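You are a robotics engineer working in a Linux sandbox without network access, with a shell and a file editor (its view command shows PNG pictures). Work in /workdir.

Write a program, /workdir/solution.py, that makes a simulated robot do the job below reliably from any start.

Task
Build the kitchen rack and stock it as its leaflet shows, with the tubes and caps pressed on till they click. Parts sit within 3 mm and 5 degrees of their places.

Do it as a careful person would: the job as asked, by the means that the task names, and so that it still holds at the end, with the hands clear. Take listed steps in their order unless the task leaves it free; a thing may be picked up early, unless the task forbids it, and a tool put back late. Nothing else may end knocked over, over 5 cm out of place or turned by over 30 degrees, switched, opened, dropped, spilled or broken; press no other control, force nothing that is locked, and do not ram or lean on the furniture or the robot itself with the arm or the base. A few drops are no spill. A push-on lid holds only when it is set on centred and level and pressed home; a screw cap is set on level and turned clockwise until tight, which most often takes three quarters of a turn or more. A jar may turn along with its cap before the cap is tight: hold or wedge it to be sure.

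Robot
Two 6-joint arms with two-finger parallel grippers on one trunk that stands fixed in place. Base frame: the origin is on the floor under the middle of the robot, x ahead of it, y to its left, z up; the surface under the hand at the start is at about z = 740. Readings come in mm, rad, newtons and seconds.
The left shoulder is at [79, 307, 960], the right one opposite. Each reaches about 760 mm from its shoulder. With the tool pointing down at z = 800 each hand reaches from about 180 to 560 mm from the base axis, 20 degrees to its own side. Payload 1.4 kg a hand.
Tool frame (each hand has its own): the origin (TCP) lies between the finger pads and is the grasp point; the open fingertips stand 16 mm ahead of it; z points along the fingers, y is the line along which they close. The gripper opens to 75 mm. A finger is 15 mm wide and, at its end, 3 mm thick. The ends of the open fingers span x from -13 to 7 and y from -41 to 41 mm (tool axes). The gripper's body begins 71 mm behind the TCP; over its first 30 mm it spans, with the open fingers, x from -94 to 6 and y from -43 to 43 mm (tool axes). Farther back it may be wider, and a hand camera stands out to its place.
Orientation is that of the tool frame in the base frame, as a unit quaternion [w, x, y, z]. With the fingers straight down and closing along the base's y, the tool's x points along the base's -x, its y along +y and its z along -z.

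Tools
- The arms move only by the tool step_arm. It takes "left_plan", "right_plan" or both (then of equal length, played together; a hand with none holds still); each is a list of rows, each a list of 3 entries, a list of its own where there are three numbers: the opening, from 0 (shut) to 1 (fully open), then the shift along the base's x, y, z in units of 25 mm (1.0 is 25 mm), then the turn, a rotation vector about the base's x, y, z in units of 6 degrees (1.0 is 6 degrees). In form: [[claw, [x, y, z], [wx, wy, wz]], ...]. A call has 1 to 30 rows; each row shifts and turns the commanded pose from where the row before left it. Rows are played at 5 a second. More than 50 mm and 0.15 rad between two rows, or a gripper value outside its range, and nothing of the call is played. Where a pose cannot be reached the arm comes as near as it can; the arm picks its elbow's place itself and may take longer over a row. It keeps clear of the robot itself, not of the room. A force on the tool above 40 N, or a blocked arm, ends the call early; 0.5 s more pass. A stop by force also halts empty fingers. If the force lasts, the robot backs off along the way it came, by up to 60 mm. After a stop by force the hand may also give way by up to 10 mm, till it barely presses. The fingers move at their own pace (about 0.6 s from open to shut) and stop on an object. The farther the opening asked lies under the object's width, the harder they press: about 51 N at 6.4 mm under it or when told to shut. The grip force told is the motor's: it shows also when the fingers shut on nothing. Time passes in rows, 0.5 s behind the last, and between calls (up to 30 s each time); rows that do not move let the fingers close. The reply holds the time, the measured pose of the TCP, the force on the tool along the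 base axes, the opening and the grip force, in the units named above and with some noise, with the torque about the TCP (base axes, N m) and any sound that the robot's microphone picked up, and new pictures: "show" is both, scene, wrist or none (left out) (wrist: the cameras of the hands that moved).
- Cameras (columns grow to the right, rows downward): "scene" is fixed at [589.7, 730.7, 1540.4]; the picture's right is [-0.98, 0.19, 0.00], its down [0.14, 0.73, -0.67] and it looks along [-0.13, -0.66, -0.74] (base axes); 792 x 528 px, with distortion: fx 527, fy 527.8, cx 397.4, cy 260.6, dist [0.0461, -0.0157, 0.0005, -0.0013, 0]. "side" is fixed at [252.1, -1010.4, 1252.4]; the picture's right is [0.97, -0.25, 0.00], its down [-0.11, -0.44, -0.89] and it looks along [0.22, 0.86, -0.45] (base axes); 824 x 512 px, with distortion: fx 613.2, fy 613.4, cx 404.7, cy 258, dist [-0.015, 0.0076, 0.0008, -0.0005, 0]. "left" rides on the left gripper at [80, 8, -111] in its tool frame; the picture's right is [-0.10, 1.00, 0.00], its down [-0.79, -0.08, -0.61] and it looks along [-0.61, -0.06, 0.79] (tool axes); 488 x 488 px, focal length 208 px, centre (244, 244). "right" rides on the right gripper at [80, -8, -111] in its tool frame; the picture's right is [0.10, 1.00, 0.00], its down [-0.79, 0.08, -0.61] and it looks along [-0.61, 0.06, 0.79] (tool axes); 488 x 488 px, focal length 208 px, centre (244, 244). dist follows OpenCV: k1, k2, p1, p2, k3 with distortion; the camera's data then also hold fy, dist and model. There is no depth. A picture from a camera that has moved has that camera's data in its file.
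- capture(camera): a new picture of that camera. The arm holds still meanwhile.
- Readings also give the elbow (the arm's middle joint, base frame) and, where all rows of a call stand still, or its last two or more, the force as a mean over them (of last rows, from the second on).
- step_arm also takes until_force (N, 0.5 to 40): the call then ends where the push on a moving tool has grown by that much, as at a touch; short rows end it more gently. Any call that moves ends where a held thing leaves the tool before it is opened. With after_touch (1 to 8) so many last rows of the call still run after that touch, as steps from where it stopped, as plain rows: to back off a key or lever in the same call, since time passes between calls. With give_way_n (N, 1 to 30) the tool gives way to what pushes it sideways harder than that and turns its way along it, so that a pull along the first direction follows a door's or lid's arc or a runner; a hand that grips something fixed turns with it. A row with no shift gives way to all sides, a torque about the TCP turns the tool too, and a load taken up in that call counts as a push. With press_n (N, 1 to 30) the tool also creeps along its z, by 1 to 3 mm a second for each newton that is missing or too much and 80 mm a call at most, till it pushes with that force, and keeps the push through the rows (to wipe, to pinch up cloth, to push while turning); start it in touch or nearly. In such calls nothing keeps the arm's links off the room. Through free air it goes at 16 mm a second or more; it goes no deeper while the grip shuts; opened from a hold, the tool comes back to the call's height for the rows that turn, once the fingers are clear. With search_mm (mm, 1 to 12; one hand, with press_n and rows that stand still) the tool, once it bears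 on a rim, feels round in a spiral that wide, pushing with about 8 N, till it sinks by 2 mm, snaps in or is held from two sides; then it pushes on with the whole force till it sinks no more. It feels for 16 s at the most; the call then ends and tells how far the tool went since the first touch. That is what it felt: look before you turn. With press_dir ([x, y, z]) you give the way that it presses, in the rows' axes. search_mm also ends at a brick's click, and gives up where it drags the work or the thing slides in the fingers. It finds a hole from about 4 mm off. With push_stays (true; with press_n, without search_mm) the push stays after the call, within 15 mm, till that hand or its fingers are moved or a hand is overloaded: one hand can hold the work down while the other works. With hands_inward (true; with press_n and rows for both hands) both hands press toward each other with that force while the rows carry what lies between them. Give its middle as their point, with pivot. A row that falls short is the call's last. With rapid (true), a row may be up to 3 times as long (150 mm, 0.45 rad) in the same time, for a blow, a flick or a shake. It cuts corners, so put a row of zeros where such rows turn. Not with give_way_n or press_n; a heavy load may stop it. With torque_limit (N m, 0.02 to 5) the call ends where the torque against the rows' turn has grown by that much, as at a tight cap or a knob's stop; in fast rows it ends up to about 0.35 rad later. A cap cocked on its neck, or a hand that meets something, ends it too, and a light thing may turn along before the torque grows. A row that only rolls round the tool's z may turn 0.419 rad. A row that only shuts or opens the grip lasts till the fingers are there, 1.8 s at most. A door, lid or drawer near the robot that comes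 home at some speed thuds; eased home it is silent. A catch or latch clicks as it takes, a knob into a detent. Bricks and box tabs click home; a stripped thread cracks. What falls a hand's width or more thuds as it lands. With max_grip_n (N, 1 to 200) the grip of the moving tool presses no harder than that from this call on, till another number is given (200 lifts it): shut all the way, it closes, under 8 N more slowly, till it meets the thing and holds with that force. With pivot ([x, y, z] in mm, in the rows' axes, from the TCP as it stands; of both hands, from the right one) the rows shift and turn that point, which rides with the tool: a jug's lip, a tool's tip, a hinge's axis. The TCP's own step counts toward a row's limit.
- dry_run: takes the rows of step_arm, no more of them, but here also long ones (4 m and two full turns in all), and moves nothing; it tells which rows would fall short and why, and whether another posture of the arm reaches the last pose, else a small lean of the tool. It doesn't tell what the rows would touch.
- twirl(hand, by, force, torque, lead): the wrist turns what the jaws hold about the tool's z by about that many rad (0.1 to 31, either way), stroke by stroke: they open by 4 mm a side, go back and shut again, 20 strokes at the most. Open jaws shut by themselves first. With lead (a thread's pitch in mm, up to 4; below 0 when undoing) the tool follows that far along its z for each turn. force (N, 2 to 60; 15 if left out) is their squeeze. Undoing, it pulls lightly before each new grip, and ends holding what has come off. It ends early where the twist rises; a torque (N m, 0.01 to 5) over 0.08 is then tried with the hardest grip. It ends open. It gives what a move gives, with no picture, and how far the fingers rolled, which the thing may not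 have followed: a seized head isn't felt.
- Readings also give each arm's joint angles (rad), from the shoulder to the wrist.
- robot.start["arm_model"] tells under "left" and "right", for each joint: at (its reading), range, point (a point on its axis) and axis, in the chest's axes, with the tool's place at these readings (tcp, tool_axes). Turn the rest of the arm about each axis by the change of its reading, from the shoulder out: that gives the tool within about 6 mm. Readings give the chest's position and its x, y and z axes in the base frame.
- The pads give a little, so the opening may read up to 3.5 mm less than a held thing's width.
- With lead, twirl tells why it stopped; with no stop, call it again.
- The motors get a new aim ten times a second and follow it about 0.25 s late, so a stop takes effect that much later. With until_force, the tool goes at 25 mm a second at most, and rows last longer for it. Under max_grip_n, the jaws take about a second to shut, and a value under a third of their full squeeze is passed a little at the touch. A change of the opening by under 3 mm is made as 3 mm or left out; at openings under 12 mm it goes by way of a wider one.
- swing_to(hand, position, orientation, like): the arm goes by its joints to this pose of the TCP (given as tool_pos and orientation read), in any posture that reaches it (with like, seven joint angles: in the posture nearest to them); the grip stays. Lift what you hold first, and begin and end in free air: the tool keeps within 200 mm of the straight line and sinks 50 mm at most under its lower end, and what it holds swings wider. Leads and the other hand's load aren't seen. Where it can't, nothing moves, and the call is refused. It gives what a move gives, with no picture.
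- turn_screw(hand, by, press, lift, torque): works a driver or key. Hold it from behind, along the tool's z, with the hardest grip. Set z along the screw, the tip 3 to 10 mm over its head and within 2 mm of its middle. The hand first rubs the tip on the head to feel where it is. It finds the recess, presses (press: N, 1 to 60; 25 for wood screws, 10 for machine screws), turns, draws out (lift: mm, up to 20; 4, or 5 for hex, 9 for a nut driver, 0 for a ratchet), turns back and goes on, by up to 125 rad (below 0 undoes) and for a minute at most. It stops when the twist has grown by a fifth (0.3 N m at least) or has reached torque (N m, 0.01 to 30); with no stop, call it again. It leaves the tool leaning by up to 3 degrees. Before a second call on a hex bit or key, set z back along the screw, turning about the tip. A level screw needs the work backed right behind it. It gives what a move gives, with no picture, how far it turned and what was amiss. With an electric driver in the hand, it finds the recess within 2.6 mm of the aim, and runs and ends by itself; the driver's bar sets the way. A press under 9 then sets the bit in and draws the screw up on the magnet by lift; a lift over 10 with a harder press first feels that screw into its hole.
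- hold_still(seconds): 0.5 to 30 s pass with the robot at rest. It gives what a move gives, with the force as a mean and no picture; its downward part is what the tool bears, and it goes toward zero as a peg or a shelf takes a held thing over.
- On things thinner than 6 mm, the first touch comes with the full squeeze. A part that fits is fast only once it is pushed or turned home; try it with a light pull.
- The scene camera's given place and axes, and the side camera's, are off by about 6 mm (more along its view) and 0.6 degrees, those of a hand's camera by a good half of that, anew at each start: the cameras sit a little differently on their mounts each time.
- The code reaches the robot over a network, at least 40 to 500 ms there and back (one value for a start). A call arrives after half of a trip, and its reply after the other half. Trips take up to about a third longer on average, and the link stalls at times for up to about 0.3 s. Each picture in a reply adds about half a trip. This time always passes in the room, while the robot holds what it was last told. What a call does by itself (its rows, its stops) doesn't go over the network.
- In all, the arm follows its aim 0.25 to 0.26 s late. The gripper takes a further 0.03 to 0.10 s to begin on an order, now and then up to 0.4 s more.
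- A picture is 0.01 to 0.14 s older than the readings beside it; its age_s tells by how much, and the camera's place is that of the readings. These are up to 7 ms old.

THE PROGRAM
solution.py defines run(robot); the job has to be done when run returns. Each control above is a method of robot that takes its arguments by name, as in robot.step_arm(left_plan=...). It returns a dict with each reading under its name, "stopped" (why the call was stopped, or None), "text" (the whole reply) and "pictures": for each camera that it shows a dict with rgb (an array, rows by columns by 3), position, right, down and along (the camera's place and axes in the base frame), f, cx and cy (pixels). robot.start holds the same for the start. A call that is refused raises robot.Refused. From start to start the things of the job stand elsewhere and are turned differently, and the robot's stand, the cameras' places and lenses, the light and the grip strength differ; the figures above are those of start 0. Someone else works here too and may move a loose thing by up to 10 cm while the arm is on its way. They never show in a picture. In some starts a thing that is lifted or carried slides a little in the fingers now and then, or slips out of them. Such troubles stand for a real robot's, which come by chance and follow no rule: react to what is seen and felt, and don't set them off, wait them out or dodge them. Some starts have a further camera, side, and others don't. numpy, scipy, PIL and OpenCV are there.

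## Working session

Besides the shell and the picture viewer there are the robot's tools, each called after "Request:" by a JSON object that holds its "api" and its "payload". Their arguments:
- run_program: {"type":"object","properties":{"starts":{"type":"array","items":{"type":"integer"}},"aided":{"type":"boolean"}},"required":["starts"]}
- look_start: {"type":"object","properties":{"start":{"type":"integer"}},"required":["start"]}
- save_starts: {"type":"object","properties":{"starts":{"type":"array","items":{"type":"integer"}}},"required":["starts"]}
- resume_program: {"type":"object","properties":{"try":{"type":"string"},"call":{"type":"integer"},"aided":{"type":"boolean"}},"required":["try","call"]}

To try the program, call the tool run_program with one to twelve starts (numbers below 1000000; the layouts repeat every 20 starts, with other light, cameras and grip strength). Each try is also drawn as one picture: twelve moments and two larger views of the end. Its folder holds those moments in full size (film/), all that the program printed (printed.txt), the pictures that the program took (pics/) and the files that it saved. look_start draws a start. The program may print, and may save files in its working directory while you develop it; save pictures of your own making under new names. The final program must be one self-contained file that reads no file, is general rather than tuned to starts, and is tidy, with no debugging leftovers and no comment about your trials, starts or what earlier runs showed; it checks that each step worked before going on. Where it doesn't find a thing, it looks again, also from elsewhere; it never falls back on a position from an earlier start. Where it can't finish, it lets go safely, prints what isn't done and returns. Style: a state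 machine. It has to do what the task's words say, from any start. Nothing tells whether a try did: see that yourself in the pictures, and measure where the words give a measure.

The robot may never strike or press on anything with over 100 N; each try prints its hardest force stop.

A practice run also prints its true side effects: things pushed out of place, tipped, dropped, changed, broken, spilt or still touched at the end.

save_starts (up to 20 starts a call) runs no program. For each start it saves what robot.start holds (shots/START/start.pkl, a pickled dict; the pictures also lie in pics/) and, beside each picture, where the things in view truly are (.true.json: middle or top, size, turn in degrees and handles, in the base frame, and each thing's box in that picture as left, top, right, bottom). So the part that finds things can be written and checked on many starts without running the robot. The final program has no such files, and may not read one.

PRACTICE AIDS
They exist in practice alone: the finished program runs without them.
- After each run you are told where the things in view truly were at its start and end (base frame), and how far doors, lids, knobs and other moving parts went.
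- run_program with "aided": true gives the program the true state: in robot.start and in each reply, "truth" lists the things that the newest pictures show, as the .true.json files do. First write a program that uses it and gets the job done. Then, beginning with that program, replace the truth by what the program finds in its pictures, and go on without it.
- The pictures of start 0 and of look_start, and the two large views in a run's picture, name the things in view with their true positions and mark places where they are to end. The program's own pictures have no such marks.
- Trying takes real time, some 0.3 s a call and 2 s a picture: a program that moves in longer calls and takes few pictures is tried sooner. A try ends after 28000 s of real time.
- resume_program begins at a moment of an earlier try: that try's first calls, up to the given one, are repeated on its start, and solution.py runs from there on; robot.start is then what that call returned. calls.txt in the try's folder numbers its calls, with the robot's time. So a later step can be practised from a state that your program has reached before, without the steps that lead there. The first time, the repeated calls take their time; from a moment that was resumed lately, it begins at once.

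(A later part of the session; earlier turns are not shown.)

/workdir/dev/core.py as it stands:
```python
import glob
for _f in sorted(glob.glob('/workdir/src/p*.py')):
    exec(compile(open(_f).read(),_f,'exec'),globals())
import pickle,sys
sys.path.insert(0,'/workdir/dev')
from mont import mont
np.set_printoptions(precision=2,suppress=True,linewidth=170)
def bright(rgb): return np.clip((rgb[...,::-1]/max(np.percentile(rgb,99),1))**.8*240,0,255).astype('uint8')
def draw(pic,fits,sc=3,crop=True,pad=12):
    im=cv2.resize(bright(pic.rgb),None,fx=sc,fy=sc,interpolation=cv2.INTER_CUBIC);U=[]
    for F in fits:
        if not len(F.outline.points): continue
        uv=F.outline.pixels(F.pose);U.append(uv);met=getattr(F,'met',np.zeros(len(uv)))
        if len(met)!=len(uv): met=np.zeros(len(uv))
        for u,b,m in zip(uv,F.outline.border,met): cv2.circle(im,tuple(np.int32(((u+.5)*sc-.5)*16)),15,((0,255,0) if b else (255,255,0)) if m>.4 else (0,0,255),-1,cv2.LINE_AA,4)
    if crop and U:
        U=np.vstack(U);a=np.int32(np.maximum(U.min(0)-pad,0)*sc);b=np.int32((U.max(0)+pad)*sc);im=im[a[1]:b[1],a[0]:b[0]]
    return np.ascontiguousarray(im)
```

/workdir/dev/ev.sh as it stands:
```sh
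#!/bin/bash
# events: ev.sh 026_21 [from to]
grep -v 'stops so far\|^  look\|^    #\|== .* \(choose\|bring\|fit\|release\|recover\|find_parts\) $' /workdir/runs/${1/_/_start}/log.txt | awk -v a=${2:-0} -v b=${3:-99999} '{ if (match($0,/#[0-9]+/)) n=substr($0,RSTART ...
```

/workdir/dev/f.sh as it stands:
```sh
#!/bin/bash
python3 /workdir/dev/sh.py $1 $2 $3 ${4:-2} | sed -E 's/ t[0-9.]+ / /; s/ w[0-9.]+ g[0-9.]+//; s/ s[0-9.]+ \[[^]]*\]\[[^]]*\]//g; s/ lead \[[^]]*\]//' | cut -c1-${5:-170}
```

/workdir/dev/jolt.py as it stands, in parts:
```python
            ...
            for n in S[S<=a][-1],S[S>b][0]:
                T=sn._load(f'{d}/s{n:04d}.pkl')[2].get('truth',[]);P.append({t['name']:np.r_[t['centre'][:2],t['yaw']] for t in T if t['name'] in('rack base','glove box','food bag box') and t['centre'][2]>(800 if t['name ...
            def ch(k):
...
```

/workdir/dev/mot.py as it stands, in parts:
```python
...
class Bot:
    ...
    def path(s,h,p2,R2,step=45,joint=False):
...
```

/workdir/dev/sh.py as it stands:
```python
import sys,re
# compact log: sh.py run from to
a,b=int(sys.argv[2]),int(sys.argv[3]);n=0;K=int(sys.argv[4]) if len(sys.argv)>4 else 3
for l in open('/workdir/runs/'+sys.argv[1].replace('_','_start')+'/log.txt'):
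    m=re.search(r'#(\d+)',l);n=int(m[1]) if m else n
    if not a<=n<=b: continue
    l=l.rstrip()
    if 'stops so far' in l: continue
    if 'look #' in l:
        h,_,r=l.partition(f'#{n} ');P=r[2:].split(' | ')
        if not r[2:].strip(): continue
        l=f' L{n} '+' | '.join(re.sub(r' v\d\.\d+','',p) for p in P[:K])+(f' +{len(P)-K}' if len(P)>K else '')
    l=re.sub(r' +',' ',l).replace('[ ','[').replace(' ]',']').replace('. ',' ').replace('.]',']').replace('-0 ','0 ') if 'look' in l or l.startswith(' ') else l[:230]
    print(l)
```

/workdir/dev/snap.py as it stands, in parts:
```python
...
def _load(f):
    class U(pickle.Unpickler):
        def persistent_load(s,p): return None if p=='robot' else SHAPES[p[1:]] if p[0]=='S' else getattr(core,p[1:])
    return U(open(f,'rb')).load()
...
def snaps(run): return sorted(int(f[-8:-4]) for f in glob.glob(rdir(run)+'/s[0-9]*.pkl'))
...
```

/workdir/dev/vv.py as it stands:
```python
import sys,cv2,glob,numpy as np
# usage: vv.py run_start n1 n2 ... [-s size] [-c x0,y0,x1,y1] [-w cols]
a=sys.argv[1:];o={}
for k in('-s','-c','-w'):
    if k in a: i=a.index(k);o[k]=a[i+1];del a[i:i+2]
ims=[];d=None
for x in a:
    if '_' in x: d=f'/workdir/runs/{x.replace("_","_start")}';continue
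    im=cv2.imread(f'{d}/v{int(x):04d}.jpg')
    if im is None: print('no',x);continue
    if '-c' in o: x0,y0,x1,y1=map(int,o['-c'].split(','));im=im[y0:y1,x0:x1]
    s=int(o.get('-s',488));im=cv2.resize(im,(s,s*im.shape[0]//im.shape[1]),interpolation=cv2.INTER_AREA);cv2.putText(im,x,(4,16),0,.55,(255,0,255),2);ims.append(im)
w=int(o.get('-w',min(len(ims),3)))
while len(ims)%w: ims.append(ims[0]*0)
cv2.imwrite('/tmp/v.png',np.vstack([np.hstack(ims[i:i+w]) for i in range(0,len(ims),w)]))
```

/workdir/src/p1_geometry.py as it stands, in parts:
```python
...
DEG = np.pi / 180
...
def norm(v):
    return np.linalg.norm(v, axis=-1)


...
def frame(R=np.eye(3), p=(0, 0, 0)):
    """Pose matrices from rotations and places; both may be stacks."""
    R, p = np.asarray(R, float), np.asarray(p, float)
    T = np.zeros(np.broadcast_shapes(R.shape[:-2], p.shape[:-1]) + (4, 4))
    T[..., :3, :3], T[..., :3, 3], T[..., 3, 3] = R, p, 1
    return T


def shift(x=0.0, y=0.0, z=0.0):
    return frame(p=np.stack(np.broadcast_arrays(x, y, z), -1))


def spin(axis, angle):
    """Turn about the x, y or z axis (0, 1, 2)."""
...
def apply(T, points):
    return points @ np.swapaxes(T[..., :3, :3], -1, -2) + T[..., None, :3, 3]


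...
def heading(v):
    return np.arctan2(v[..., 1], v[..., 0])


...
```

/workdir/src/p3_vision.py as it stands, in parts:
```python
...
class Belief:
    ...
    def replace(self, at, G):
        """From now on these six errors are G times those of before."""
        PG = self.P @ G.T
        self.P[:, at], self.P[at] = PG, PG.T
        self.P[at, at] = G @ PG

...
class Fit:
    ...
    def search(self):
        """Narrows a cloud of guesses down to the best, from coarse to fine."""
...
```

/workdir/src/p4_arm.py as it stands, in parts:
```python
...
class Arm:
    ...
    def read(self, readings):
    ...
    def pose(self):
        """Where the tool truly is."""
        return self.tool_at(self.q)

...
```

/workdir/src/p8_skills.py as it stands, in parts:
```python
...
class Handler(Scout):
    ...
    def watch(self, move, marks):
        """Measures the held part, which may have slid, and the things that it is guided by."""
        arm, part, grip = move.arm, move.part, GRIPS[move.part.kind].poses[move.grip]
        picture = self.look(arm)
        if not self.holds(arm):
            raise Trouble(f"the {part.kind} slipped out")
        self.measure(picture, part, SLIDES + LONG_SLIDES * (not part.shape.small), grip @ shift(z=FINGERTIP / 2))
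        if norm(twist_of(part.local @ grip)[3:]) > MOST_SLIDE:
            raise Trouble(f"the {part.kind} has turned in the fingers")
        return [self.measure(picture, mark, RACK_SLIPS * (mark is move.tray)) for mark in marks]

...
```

```bash
cd /workdir/dev; ./ev.sh 039_111 230 345 14;  ./f.sh 039_111 252 306 2 130 | grep -v '^ L' | head -50; ./ev.sh 039_111 900 986 14
```

```text
 ?? #287 stopped in row 4 (left hand): the arm was blocked; the commanded pose is now the measured one
 !! #287 stopped in row 4 (left hand): the arm was blocked; the commanded pose is now the measured one 
fit: the long tube does not go home
#319 long tube left cost -2 from [400 234 751] to [282 -44 803] base grip 15 open 40/40 sl 103 97
 #252 miss [-2.2 -2.1 27.6] [0.2 0.1 -0.3] F[5 -1.4 -1.9]
 #253 miss [-2.2 -1.9 27.2] [0.3 0.1 -0.3] F[4.8 -1.3 -2.2]
 #254 miss [-2.3 -1.2 23.5] [0.4 -0.3 -0.2] F[-0.6 0.7 -1]
 #255 miss [-0.7 -2.1 21.6] [0.2 -0.5 -0] F[-2.8 1.9 1.6]
 #256 miss [-0.3 -2.4 20.6] [0.1 -0.6 -0.1] F[-3.8 1.3 1.6]
 #257 miss [-2.1 -2 15.6] [0.3 -0.1 -0] F[-3.5 1.3 1.1]
 #258 miss [-1.3 -2.6 14.4] [0.2 0 0.1] F[-7.9 3 2]
 #259 miss [-2.2 -3.2 14.4] [-0.7 0.7 0.3] F[0.8 0 2]
 #260 miss [-2.1 -3.3 13.7] [-0.7 0.7 0.3] F[-7.3 3.1 4.4]
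 #261 miss [-2.9 -3.5 12.2] [-1.1 1.2 0.4] F[0.3 2.2 8.6]
 #262 miss [-2.7 -4.4 15.2] [-1.4 1.4 0.5] F[-4.8 1.8 0.3]
 #263 miss [1.9 3.4 27.8] [0 0.7 0.4] F[0.4 -0.1 -2.6]
 #264 miss [2.6 4.3 27.8] [0 0 -0] F[-1.5 0.7 -2.3]
 #265 miss [2.9 4.3 28.1] [-0.1 -0.1 -0.3] F[-1.2 -0.1 -2]
 #266 miss [2.5 4.7 26.2] [0.1 0 -0.3] F[1.9 -1 1.4]
 #267 miss [1.7 5.2 18.1] [-0.1 -0.3 -0.3] F[1.7 -0.4 1]
 #268 miss [2.9 4.7 17.5] [-0.2 -0.7 -0.1] F[1.7 -0.7 0.6]
 #269 miss [4.3 3.7 17.5] [-0.4 -0.6 -0.1] F[-8.4 2.7 1.2]
 #270 miss [4.4 3.8 17.5] [0 0 0] F[-8.1 2.8 1]
 #271 miss [1 5.3 14.9] [0.3 0.8 0.2] F[6.5 -2.4 -0]
 #272 miss [1.2 5.1 15] [0.2 0.7 0.2] F[-0.7 0.2 -1.8]
 #273 miss [4.9 3.9 17] [0.1 -0.2 0.1] F[2.5 -0.4 -1.6]
 #274 miss [3.8 4.4 14.9] [0.1 -0.1 0.2] F[8 -2.2 0.3]
 #275 miss [5.4 3.4 14.2] [-0.1 -0.3 0.1] F[-5.9 2.3 1.2]
 #276 miss [4.6 3.3 11.1] [-0.3 -0.2 0.2] F[3.3 1 4.8]
 #277 miss [0.2 5.2 3.4] [0.1 0.3 0.1] F[-2.7 1.9 1.8]
 #279 miss [0.8 6.6 -1.7] [1.2 0.6 -0.2] F[-5.5 3.3 9.2]
 #280 miss [-0.2 7 -3.5] [1.1 0.6 -0.2] F[-2.5 2.9 14.3]
 #281 miss [-0.3 7.6 -4.6] [1.2 0.4 -0.2] F[-2.4 2.4 19.1]
 #282 miss [-0.6 7.9 -5.7] [1.3 0.4 -0.3] F[0.7 1.4 24.3]
 #283 miss [-1.7 8.8 -7.3] [1.6 0.7 -0.3] F[-1.1 1.5 27.5]
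 #284 miss [-3 9.5 -10.3] [1.6 0.7 -0.3] F[1.1 -0.3 29.4]
 #285 miss [-2.8 10.2 -12.5] [2 0.8 -0.4] F[-0.7 1.6 29.9]
 #286 miss [-3.5 10.6 -13.7] [2 0.8 -0.4] F[3.8 0.1 33.8]
 ?? #287 stopped in row 4 (left hand): the arm was blocked; the commanded pose is now the measured one
 !! #287 stopped in row 4 (left hand): the arm was blocked; the commanded pose is now the measured one
 #287 miss [-2.1 5.6 -2.7] [0 1.1 -0.2] F[-2.6 2.6 37.2]
 #288 miss [-1.9 5 -1.6] [-0.1 1.1 -0.2] F[6.9 3.6 7.6]
 #289 miss [-1.9 6.3 0.6] [0.9 0.2 -0.5] F[5.3 -1.3 0.8]
 #290 miss [-2.2 9 2.4] [2.3 0 -0.8] F[1.2 -0.2 -3]
 #291 miss [-2.2 9.1 10.2] [2.3 -0.1 -0.9] F[1.6 -0.4 -3.1]
 #292 miss [-2.2 9.1 10.4] [2.3 -0.1 -0.9] F[3.9 -1.5 -2.6]
 #293 miss [-1.9 -1.3 27.5] [1.2 -0.8 -0.4] F[-0.5 -0.2 -3.4]
 #294 miss [-4.1 -3.4 29] [0.2 0.3 -0] F[3.8 -1.3 0.2]
 #295 miss [-3.8 -4.1 29.2] [0 0.2 0.2] F[4.2 -1.5 -0.2]
 #296 miss [-0.9 1 23.9] [0 0.4 -0] F[1 -0.9 -0.4]
 #297 miss [4.1 3.5 20.3] [-0.3 0 0.4] F[-5.8 1.7 1.6]
 #298 miss [4.5 3.5 20] [-0.4 -0.2 0.3] F[-1.6 0.1 1.9]
 #299 miss [5 3.5 19.2] [-0.5 -0.1 0.3] F[-2.2 0.9 1.5]
 #300 miss [3.9 4 17.3] [-0.3 0.2 0.2] F[-1.4 0.4 1.4]
#927 cap right cost 5 from [396 11 739] to [395 -235 944] orange shelf grip 10 open 42/42 sl 17 87
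take: no free way for the right arm
#929 cap left cost 10 from [396 11 739] to [395 -235 944] orange shelf grip 8 open 42/42 sl 120 20
#962 yellow box left cost -1 from [574 49 739] to [337 -139 930] orange shelf grip 21 open 75/75 sl 22 50
#985 finish 
The rack is built and stocked.
END t 1937 calls 986 cpu 124
```

```bash
cd /workdir/dev; cat > th.py <<'E'
from snap import *
import snap as sn
run=sys.argv[1];a,b=int(sys.argv[2]),int(sys.argv[3]);d='/workdir/runs/'+run.replace('_','_start')
for n in snaps(run):
    if a<=n<=b:
        c,cam,reply,data,png,m=sn._load(f'{d}/s{n:04d}.pkl');T=reply.get('truth',[])
        if m is None or m.arm.held is None or m.tray is None: continue
        p=m.part;near=lambda t:min(T,key=lambda x:norm(x['centre']-t.middle))
        tp,tt=near(p),near(m.tray);Tt=frame(p=np.array(tt['centre']))@spin(2,(heading(m.tray.pose[:3,0])/DEG+(tt['yaw']-heading(m.tray.pose[:3,0])/DEG+90)%180-90)*DEG)@shift(*-m.tray.shape.middle)
        goal=apply(Tt,np.array(m.place)[None])[0];ax=p.pose[:3,2]*np.sign(p.pose[2,2])
        print(n,tp['name'],'true off',np.array(tp['centre'])-goal,'tilt',tp['tilt'],'| belief off',p.middle-apply(m.tray.pose,np.array(m.place)[None])[0],'lean',np.degrees(ax[:2]),'tray',tt['centre'],tt['yaw'],tt['tilt'],'w',m.arm.opening)
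E
python3 th.py 039_100 440 560; python3 th.py 039_111 235 345; python3 vv.py 039_100 449 472 -s 500 -w 2; cp /tmp/v.png /tmp/v1.png; grep -h '^== .* take .*grip' ../runs/039_start100/log.txt ../runs/039_start111/log.txt | grep '#4[0-4][0-9] \|#2[0-3][0-9] \|#534 \|#319 ' | cut -c1-260
```

```text
448 long tube true off [ -1.   0. -90.] tilt 0 | belief off [-2.17 -2.79 23.63] lean [1.15 0.61] tray [338.0, 137.0, 856.0] -90.0 0 w 21.0
451 long tube true off [ -1.   0. -90.] tilt 0 | belief off [ 1.23 -1.32 20.75] lean [0.03 0.1 ] tray [338.0, 137.0, 856.0] -90.0 0 w 21.0
238 long tube true off [ 1.   8.  27.5] tilt 5 | belief off [ 0.06  4.44 26.4 ] lean [ 0.41 -0.33] tray [348.0, -139.0, 757.0] -90.0 0 w 21.0
241 long tube true off [ 5.   6.  22.5] tilt 5 | belief off [ 3.74  2.22 20.06] lean [-0.44  0.1 ] tray [348.0, -139.0, 757.0] -90.0 0 w 21.0
253 long tube true off [-1.   3.  28.5] tilt 6 | belief off [-1.63 -1.05 27.23] lean [ 0.09 -0.2 ] tray [348.0, -139.0, 757.0] -90.0 0 w 21.0
256 long tube true off [ 1.   2.  22.5] tilt 6 | belief off [ 0.32 -1.63 20.58] lean [-0.59 -0.05] tray [348.0, -139.0, 757.0] -90.0 0 w 21.0
265 long tube true off [ 5.   9.  29.5] tilt 5 | belief off [ 3.45  5.08 28.08] lean [-0.11  0.13] tray [348.0, -139.0, 757.0] -90.0 0 w 21.0
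268 long tube true off [ 5.   9.  20.5] tilt 6 | belief off [ 3.49  5.48 17.51] lean [-0.74  0.3 ] tray [348.0, -139.0, 757.0] -90.0 0 w 21.0
292 long tube true off [ 4.7  15.02 11.5 ] tilt 8 | belief off [-1.66  9.9  10.44] lean [-0.1  -2.26] tray [345.0, -142.0, 757.0] -89.0 0 w 21.0
295 long tube true off [ 2.7   2.02 31.5 ] tilt 6 | belief off [-3.23 -3.27 29.18] lean [0.23 0.02] tray [345.0, -142.0, 757.0] -89.0 0 w 21.0
298 long tube true off [ 7.7   7.02 22.5 ] tilt 6 | belief off [ 3.88  2.71 20.03] lean [-0.23  0.42] tray [345.0, -142.0, 757.0] -89.0 0 w 21.0
330 long tube true off [113.68 281.01  -9.5 ] tilt 90 | belief off [116.19 279.13 -10.7 ] lean [-51.63 -24.84] tray [345.0, -142.0, 757.0] -89.0 0 w 21.0
332 long tube true off [ 4.68  5.01 46.5 ] tilt 179 | belief off [ 3.03  4.1  45.98] lean [-0.91 -0.05] tray [345.0, -142.0, 757.0] -89.0 0 w 21.0
335 long tube true off [ 2.68  1.01 26.5 ] tilt 180 | belief off [ 1.07 -0.38 26.02] lean [-0.01  0.22] tray [345.0, -142.0, 757.0] -89.0 0 w 21.0
338 long tube true off [ 1.68  0.01 20.5 ] tilt 180 | belief off [ 1.   -0.46 20.06] lean [0.24 0.26] tray [345.0, -142.0, 757.0] -89.0 0 w 21.0
no 449
no 472
== #203 t405.8 take long tube left cost -3.4 from [309.8 374.9 750.9] to [397.5  32.8 803.5] base grip 1 at [ 0.   0.  18.5] open 40.0/40.0 z [-0.12, -0.45, -0.88] -> z [-0.18, -0.86, -0.47] x [0.1, 0.46, -0.88] slack 131 93
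== #237 t463.6 take long tube left cost -2.8 from [534.6 418.4 750.9] to [284.6 225.8 803.5] base grip 13 at [0. 0. 0.] open 40.0/40.0 z [0.33, 0.38, -0.87] -> z [0.18, -0.85, -0.5] x [0.1, -0.49, 0.87] slack 121 111
== #534 t887.0 take short tube right cost -1.6 from [ 357.3 -510.5  750.9] to [279.8  33.9 896. ] beige shelf grip 14 at [0. 0. 0.] open 40.0/40.0 z [-0.05, -0.64, -0.77] -> z [-0.31, 0.7, -0.64] x [-0.25, 0.59, 0.77] slack 172 41
== #201 t454.8 take long tube left cost -3.8 from [340.5 569.8 751. ] to [399.8 -43.  803.5] base grip 15 at [0. 0. 0.] open 40.0/40.0 z [-0.09, 0.74, -0.67] -> z [-0.4, -0.54, -0.74] x [-0.44, -0.6, 0.67] slack 153 39
== #319 t653.9 take long tube left cost -2.8 from [400.  234.8 751. ] to [282.  -44.2 803.5] base grip 15 at [0. 0. 0.] open 40.0/40.0 z [0.67, 0.33, -0.67] -> z [-0.39, -0.54, -0.74] x [-0.43, -0.6, 0.67] slack 103 97Traceback (most recent call last):
  File "/workdir/dev/th.py", line 9, in <module>
    tp,tt=near(p),near(m.tray);Tt=frame(p=np.array(tt['centre']))@spin(2,(heading(m.tray.pose[:3,0])/DEG+(tt['yaw']-heading(m.tray.pose[:3,0])/DEG+90)%180-90)*DEG)@shift(*-m.tray.shape.middle)
          ~~~~^^^
  File "/workdir/dev/th.py", line 8, in <lambda>
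    p=m.part;near=lambda t:min(T,key=lambda x:norm(x['centre']-t.middle))
                           ~~~^^^^^^^^^^^^^^^^^^^^^^^^^^^^^^^^^^^^^^^^^^^
ValueError: min() iterable argument is empty
[ WARN:0@0.010] global loadsave.cpp:275 findDecoder imread_('/workdir/runs/039_start100/v0449.jpg'): can't open/read file: check file path/integrity
[ WARN:0@0.010] global loadsave.cpp:275 findDecoder imread_('/workdir/runs/039_start100/v0472.jpg'): can't open/read file: check file path/integrity
Traceback (most recent call last):
  File "/workdir/dev/vv.py", line 15, in <module>
    cv2.imwrite('/tmp/v.png',np.vstack([np.hstack(ims[i:i+w]) for i in range(0,len(ims),w)]))
                             ~~~~~~~~~^^^^^^^^^^^^^^^^^^^^^^^^^^^^^^^^^^^^^^^^^^^^^^^^^^^^^^
ValueError: need at least one array to concatenate
```

```bash
cd /workdir/dev; grep -h 'look #2[0-5][0-9] ' ../runs/039_start111/log.txt | cut -c1-330 | tail -9; grep -h 'look #4[3-8][0-9] ' ../runs/039_start100/log.txt | cut -c1-250 | tail -9; ls ../runs/039_start111/v02[0-5]*; python3 vv.py 039_111 238 256 -s 600 -w 2
```

```text
  look #217 l long tub NO q0.37 n56 s2.1 [-0.1  0.3 -1.8][0.1 0.3 0. ] T[ 3 -1  1]t3/179 | long tub NO q0.96 n55 s4.0 [ 4.8 -0.  -3.2][0. 3. 0.] T[ 3 -1  1]t3/179 | long tub q0.97 n53 s1.7 [ 5.2 -0.  -3.8][ 0.   3.6 -0. ] T[ 6  4 -2]t3/177 | long tub NO q0.98 n53 s3.5 [13.9 -0.  -1.3][ 0.1  1.7 -0. ] T[3 0 0]t3/167 | long tub NO
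  look #220 l long tub q0.98 n53 s0.3 [ 0.1 -0.  -0.2][-0.  0. -0.] T[7 4 0]t5/180 | base q0.85 n120 s1.5 [ 0.5 -0.3  1.7][0.1 0.1 0.1] T[ 7  0 -2]y1t0/0
  look #223 l long tub q0.98 n53 s0.2 [ 0.  -0.  -0.1][ 0.  0. -0.] T[7 4 0]t6/179 | base q0.86 n116 s1.6 [0.8 0.3 1.1][0.1 0.1 0. ] T[ 7  0 -2]y1t0/0
  look #226 l long tub q0.96 n53 s0.2 [ 0.  -0.  -0.1][ 0.  0. -0.] T[6 4 0]t5/180 | base q0.86 n121 s1.6 [ 0.  -0.8  1. ][0.  0.1 0.2] T[ 7  0 -2]y0t0/0
  look #229 l long tub q0.95 n53 s0.1 [ 0. -0. -0.][-0. -0. -0.] T[7 5 0]t5/180 | base q0.85 n117 s0.9 [ 0.2 -0.   0.7][0.1 0.1 0.1] T[ 7  0 -2]y0t0/0
  look #238 l long tub q0.98 n53 s0.1 [ 0.   0.  -0.1][0. 0. 0.] T[ 7  4 -1]t5/179 | base q0.85 n118 s1.4 [ 0.2 -0.8  1.6][-0.   0.2  0.2] T[ 6  0 -2]y0t0/0
  look #241 l long tub q0.98 n53 s0.2 [ 0.  -0.  -0.1][ 0.  0. -0.] T[7 4 0]t5/180 | base q0.86 n114 s0.5 [ 0.3 -0.1  0.1][-0.  0.  0.] T[ 6  0 -2]y0t0/0
  look #253 l long tub q0.98 n53 s0.3 [ 0. -0. -0.][ 0. -0. -0.] T[ 6  5 -1]t6/180 | base q0.87 n121 s1.3 [-0.2 -0.3  1.5][ 0.1  0.2 -0.1] T[ 6  0 -2]y0t0/0
  look #256 l long tub q0.98 n53 s0.4 [ 0.  0. -0.][-0. -0.  0.] T[6 4 0]t6/179 | base q0.86 n119 s0.9 [ 0.6 -0.4  0.2][ 0.  -0.   0.1] T[ 6  0 -2]y0t0/0
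  look #433 r short tu q0.94 n51 s0.9 [0.  0.  0.7][ 0. -0.  0.]  | beige sh q0.89 n70 s0.8 [-1.   0.1  0.3][-0.   0.2 -0. ] 
  look #436 r short tu q0.90 n51 s0.5 [0.  0.  0.3][ 0. -0.  0.]  | beige sh q0.88 n71 s0.8 [ 0.2 -0.4 -0.5][-0. -0.  0.] 
  look #448 r short tu q0.93 n51 s0.4 [0.  0.  0.1][-0.   0.1  0.1]  | beige sh q0.84 n73 s0.8 [-0.9 -0.   0.6][-0.1  0.2  0. ] T[-2  4 -2]y1t0/1
  look #451 r short tu q0.90 n51 s0.2 [-0.  0.  0.][-0. -0.  0.]  | beige sh q0.84 n74 s0.9 [ 0.1 -0.5 -0.5][0. 0. 0.] T[-2  5 -2]y1t0/1
  look #473 r short tu q0.94 n49 s0.4 [-0.   0.   0.1][ 0. -0.  0.]  | beige sh q0.87 n63 s3.3 [-0.7 -0.8 -6.6][1.  0.1 0. ] 
  look #476 r short tu q0.94 n51 s0.6 [0.  0.  0.2][-0. -0.  0.]  | beige sh q0.87 n71 s0.8 [-0.9 -0.8  0.4][-0.   0.2  0.1] 
  look #479 r short tu q0.89 n51 s0.4 [-0.  -0.  -0.1][-0. -0. -0.]  | beige sh q0.86 n73 s0.7 [-0.3  0.2  0.2][ 0.   0.1 -0.2] 
../runs/039_start111/v0201.jpg
../runs/039_start111/v0205.jpg
../runs/039_start111/v0207.jpg
../runs/039_start111/v0214.jpg
../runs/039_start111/v0217.jpg
../runs/039_start111/v0220.jpg
../runs/039_start111/v0223.jpg
../runs/039_start111/v0226.jpg
../runs/039_start111/v0229.jpg
../runs/039_start111/v0238.jpg
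../runs/039_start111/v0241.jpg
../runs/039_start111/v0253.jpg
../runs/039_start111/v0256.jpg
```

View /tmp/v.png

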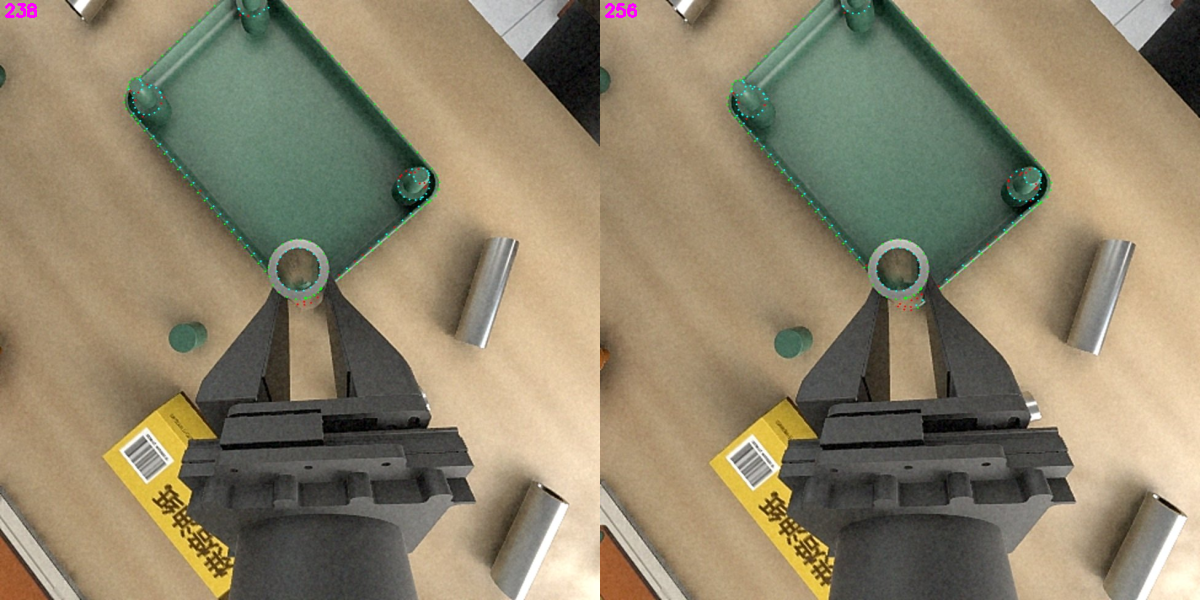

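```bash
cd /workdir/dev; cat > pr4.py <<'E'
import re,glob,sys,os,collections,numpy as np
C=collections.Counter()
for d in sorted(sum((glob.glob(f'/workdir/runs/{r}_start*') for r in sys.argv[1:]),[])):
    if not os.path.exists(d+'/log.txt'): continue
    L=open(d+'/log.txt').read().split('\n');kind=None
    for i,l in enumerate(L):
        m=re.match(r'== #(\d+) t\S+ take (.*) (left|right) cost.*\] (\D+) grip (\d+)',l)
        if m: kind,arm,tray,g=m.group(2,3,4,5)
        m=re.match(r'== #(\d+) t\S+ fit',l)
        if m and kind in('cap','short tube','long tube') and tray!='table':
            j=i+1
            while j<len(L) and not L[j].startswith('=='): j+=1
            A=[[]];num=lambda s:np.array(s.split(),float)
            for x in L[i+1:j]:
                if 'snap' in x: A[-1].append('snap')
                elif ' miss [' in x:
                    M,F=num(re.search(r'miss \[(.*?)\]',x)[1]),num(re.search(r'F\[(.*?)\]',x)[1])
                    if M[2]>23 and any(type(a)!=str and a[0]<15 for a in A[-1]): A.append([])
                    A[-1].append((M[2],F[2]))
            out=[]
            for a in A:
                v=[x for x in a if type(x)!=str]
                if not v: continue
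                out.append('ok' if 'snap' in a else 'top' if min(x[0] for x in v)>0 else f'hard{max(x[1] for x in v):.0f}')
            C[tuple(o[:4] for o in out)]+=1
            if any(o.startswith('hard') for o in out): print(d[-12:],m[1],kind,arm,g,*out)
print(C.most_common())
E
python3 pr4.py 035 036 037 039
```

```text
/035_start83 265 long tube left 15 ok hard4 hard39
/035_start83 633 short tube right 14 hard6 top ok
/035_start85 244 long tube right 14 hard5 top ok
/035_start85 492 short tube right 15 hard6 top ok
/035_start86 202 long tube left 15 hard8 top ok
/035_start86 492 short tube left 15 hard3 ok
/035_start96 767 short tube right 13 hard37 hard36 hard34 hard38 hard43
036_start116 262 long tube left 0 hard36 top hard39 hard40 hard29
036_start116 657 short tube right 2 hard38 ok
039_start100 425 short tube right 15 top top hard40 hard40
039_start109 651 cap right 6 hard36 ok
039_start111 230 long tube left 15 top top top hard37 top
[(('ok',), 292), (('top', 'top', 'ok'), 10), (('top', 'ok'), 7), (('hard', 'top', 'ok'), 4), (('hard', 'ok'), 3), (('ok', 'hard', 'hard'), 1), (('top', 'ok', 'top'), 1), (('hard', 'hard', 'hard', 'hard', 'hard'), 1), (('hard', 'top', 'hard', 'hard', 'hard'), 1), (('top', 'top', 'top', 'top', 'top'), 1), (('top', 'top', 'hard', 'hard'), 1), (('top', 'top', 'top', 'hard', 'top'), 1)]
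```

```bash
cd /workdir/dev; sed -i 's/if m is None or m.arm.held is None or m.tray is None: continue/if not T or m is None or m.arm.held is None or m.tray is None: continue/' th.py; python3 th.py 036_116 250 420 | cut -c1-170 | awk 'NR%2' | head -14; python3 th.py 035_96 755 880 | cut -c1-170 | awk 'NR%3==1' | head -6; grep -h 'look #\(25[0-9]\|24[0-9]\) ' ../runs/036_start116/log.txt | cut -c1-200 | tail -4;  grep -h 'look #\(41[0-9]\|42[0-5]\) ' ../runs/039_start100/log.txt | cut -c1-330 | tail -5
```

```text
252 long tube true off [-106.98  397.7   -15.5 ] tilt 91 | belief off [-117.7   399.84  -17.67] lean [51.26 25.57] tray [366.0, -22.0, 757.0] 179.0 0 w 20.6
258 long tube true off [ 0.02 -1.3  26.5 ] tilt 179 | belief off [ 0.04 -0.85 25.26] lean [-0.68  0.57] tray [366.0, -22.0, 757.0] 179.0 0 w 20.6
280 long tube true off [10.07  8.42  7.5 ] tilt 160 | belief off [6.15 2.31 0.81] lean [-1.61  0.5 ] tray [363.0, -24.0, 757.0] 178.0 0 w 20.6
286 long tube true off [ 9.26  3.91 18.5 ] tilt 171 | belief off [ 3.35 -0.33 19.78] lean [-0.51  0.36] tray [352.0, -25.0, 757.0] 176.0 0 w 20.6
292 long tube true off [-5.74 -3.09 20.5 ] tilt 171 | belief off [ 2.69  1.37 20.76] lean [-0.27 -0.01] tray [352.0, -25.0, 757.0] 176.0 0 w 20.6
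305 long tube true off [-10.74  -7.09  20.5 ] tilt 170 | belief off [-2.42 -1.74 20.85] lean [-0.35  0.39] tray [352.0, -24.0, 757.0] 176.0 0 w 20.6
325 long tube true off [-3.74 -2.09 27.5 ] tilt 167 | belief off [ 6.3   4.76 28.25] lean [-0.77 -0.47] tray [353.0, -24.0, 757.0] 176.0 0 w 20.6
350 long tube true off [-8.74 -6.09  7.5 ] tilt 163 | belief off [5.94 3.05 7.15] lean [0.95 0.44] tray [353.0, -24.0, 757.0] 176.0 0 w 20.6
356 long tube true off [-25.74 -16.09  16.5 ] tilt 162 | belief off [-4.85 -4.26 20.03] lean [0.04 0.17] tray [353.0, -24.0, 757.0] 176.0 0 w 20.6
406 long tube true off [-1.21  1.37 48.5 ] tilt 178 | belief off [-0.59  3.52 47.2 ] lean [-0.5  -1.29] tray [353.0, -24.0, 757.0] 176.0 0 w 20.7
412 long tube true off [ 2.79 -3.63 21.5 ] tilt 179 | belief off [ 1.87 -2.06 19.38] lean [-0.17  0.27] tray [353.0, -24.0, 757.0] 176.0 0 w 20.7
418 long tube true off [ 0.79 -1.63 20.5 ] tilt 178 | belief off [ 0.85  0.09 18.57] lean [-0.31  0.04] tray [353.0, -24.0, 757.0] 176.0 0 w 20.7
756 short tube true off [ 152.85 -129.15  -18.  ] tilt 90 | belief off [ 149.51 -118.63 -102.26] lean [-22.61  52.65] tray [349.0, -15.0, 772.0] 177.0 0 w 20.9
765 short tube true off [ -0.15   0.85 104.  ] tilt 179 | belief off [-0.8   0.59 20.16] lean [ 0.1  -0.59] tray [349.0, -15.0, 772.0] 177.0 0 w 20.9
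789 short tube true off [ -0.15   2.85 106.  ] tilt 180 | belief off [ 0.43 -0.97 21.49] lean [-0.2   0.93] tray [349.0, -15.0, 772.0] 177.0 0 w 20.9
798 short tube true off [  2.85   2.85 108.  ] tilt 179 | belief off [ 1.69 -2.08 24.01] lean [-0.21 -0.06] tray [349.0, -15.0, 772.0] 177.0 0 w 20.9
827 short tube true off [  1.85   0.85 114.  ] tilt 178 | belief off [ 0.3  -3.39 30.13] lean [-1.16  0.06] tray [349.0, -15.0, 772.0] 177.0 0 w 20.9
857 short tube true off [ 3.85  0.85 99.  ] tilt 179 | belief off [ 2.45 -4.3  14.65] lean [0.45 1.56] tray [349.0, -15.0, 772.0] 177.0 0 w 20.9
  look #245 l blue box q0.94 n26 s0.5 f0.78 v0.43 [0.1 0.1 0.3][-0.1 -0.1  0. ] T[  3 -12   0]y-1t0/0 | cap q0.93 n33 s1.1 f0.86 v1.00 [ 0.1 -0.6  0.2][-0. -0. -0.] T[  5 -10   0]t0/0 | long tub q0.76
  look #252 l long tub q0.63 n26 s0.8 [-0.8 -0.   0.5][-0.1 -0.2  0. ] T[  9 -10   0]t91/89
  look #255 l long tub q0.78 n26 s0.6 [-0.2 -0.   0.1][-0.  -0.4 -0. ] T[-2 -8 -1]t178/1 | base q0.92 n39 s1.1 [-0.7 -1.4  1. ][-0.3  0.2 -0.2] T[-3 -6 -2]y-1t0/0 | long tub q0.80 n14 s1.8 [-1.   0.4 
  look #258 l long tub q0.80 n26 s0.6 [-0.4  0.1 -0.1][0.  0.2 0. ] T[-2 -8 -1]t179/1 | base q0.87 n44 s1.6 [-0.7 -0.9 -0.3][ 0.1 -0.  -0.1] T[-3 -6 -2]y-1t0/0 | long tub q0.84 n14 s1.1 [ 0.1 -0.1  0.
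  look #412 r short tu q0.63 n55 s1.1 [-0.1  0.2 -0.1][-0.2 -0.1  0. ]  | beige sh q0.80 n147 s1.7 [-0.3 -2.   1.3][0.3 0.4 0.1] T[-1  5 -2]y1t0/1
  look #415 r short tu q0.62 n55 s0.7 [-0.   0.1  0.1][-0.1 -0.   0. ]  | beige sh q0.79 n152 s1.0 [-0.3 -0.7  0. ][-0.1 -0.  -0. ] T[-1  5 -2]y1t0/1
  look #418 r short tu NO q0.59 n55 s0.8 [-0.1  0.  -0. ][ 0.1 -0.2  0. ]  | short tu NO q0.62 n55 s2.1 [-0.8 -0.2  0.1][ 0.4 -1.6 -0. ]  | short tu NO q0.63 n58 s1.4 [-2.3 -0.2 -1.3][ 0.3 -4.2 -0. ]  | short tu q0.71 n51 s1.9 [7.2 0.1 1.6][-0.  2.  0.]  | short tu NO q0.66 n58 s1.8 [-3.7 -0.1 -1.5][ 0.1  6.8 -0. ]  | short tu N
  look #421 r short tu q0.87 n51 s1.0 [0.1 0.1 1.1][0.  0.3 0.2]  | beige sh q0.88 n69 s1.8 [-1.5 -0.4  1.1][-0.   0.5  0.1] T[-1  4 -2]y1t0/1
  look #424 r short tu q0.90 n51 s0.5 [0.  0.  0.5][ 0.  -0.   0.1]  | beige sh q0.88 n68 s0.6 [ 0.2 -0.   0.3][-0.1  0.1  0. ] T[-1  4 -2]y1t0/1
```

```bash
cd /workdir/runs; for d in 02[0-9]_* 03[0-9]_*; do f=$d/log.txt; [ -f $f ] || f=$d/printed.txt; x=$(grep -h '^[a-z_]*: .*slipped out' $f 2>/dev/null | sed 's/ slipped out//; s/the //' | tr '\n' ';'); [ -n "$x" ] && echo "${d/start/} $x $(grep -h '^The rack\|^Not done' $f | cut -c1-30)"; done; ls -d 02[0-9]_* 03[0-9]_* | wc -l; cd ../dev; ./ev.sh 039_107 640 702 20; python3 tb.py 039_107 650 660 | cut -c1-10; python3 - <<'E'
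from snap import *
import snap as sn
for n in snaps('039_107'):
    if 645<n<665:
        T=sn._load(f'/workdir/runs/039_start107/s{n:04d}.pkl')[2].get('truth',[]);print(n,[(t['centre'],t['yaw'],t['tilt']) for t in T if 'baking' in t['name']])
E
```

```text
030_45 take: base;recover: base; Not done: 4 x long tube, 1 x b
032_68 bring: base;bring: blue box; The rack is built and stocked.
035_96 recover: short tube; Not done: 3 x short tube, 1 x 
036_80 take: base;bring: orange shelf; The rack is built and stocked.
036_81 bring: short tube; Not done: 1 x short tube, 1 x 
037_81 bring: pink box; The rack is built and stocked.
038_206 bring: short tube; The rack is built and stocked.
039_102 take: base; The rack is built and stocked.
039_107 bring: yellow box; The rack is built and stocked.
99
 ?? #653 stopped in row 9 (left hand): the held thing left the tool; the commanded pose is now the measured one
 !! #653 stopped in row 9 (left hand): the held thing left the tool; the commanded pose is now the measured one 
bring: the yellow box slipped out
choose: not found: yellow box
#664 yellow box left cost -1 from [575 197 740] to [370 93 930] orange shelf grip 15 open 75/75 sl 54 84
#701 finish 
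The rack is built and stocked.
END t 1317 calls 702 cpu 134
652 left r
652 [([597.0, 175.0, 798.0], -85.0, 0)]
661 [([573.0, 195.0, 760.0], -76.0, 0)]
664 [([573.0, 195.0, 760.0], -76.0, 0)]
```

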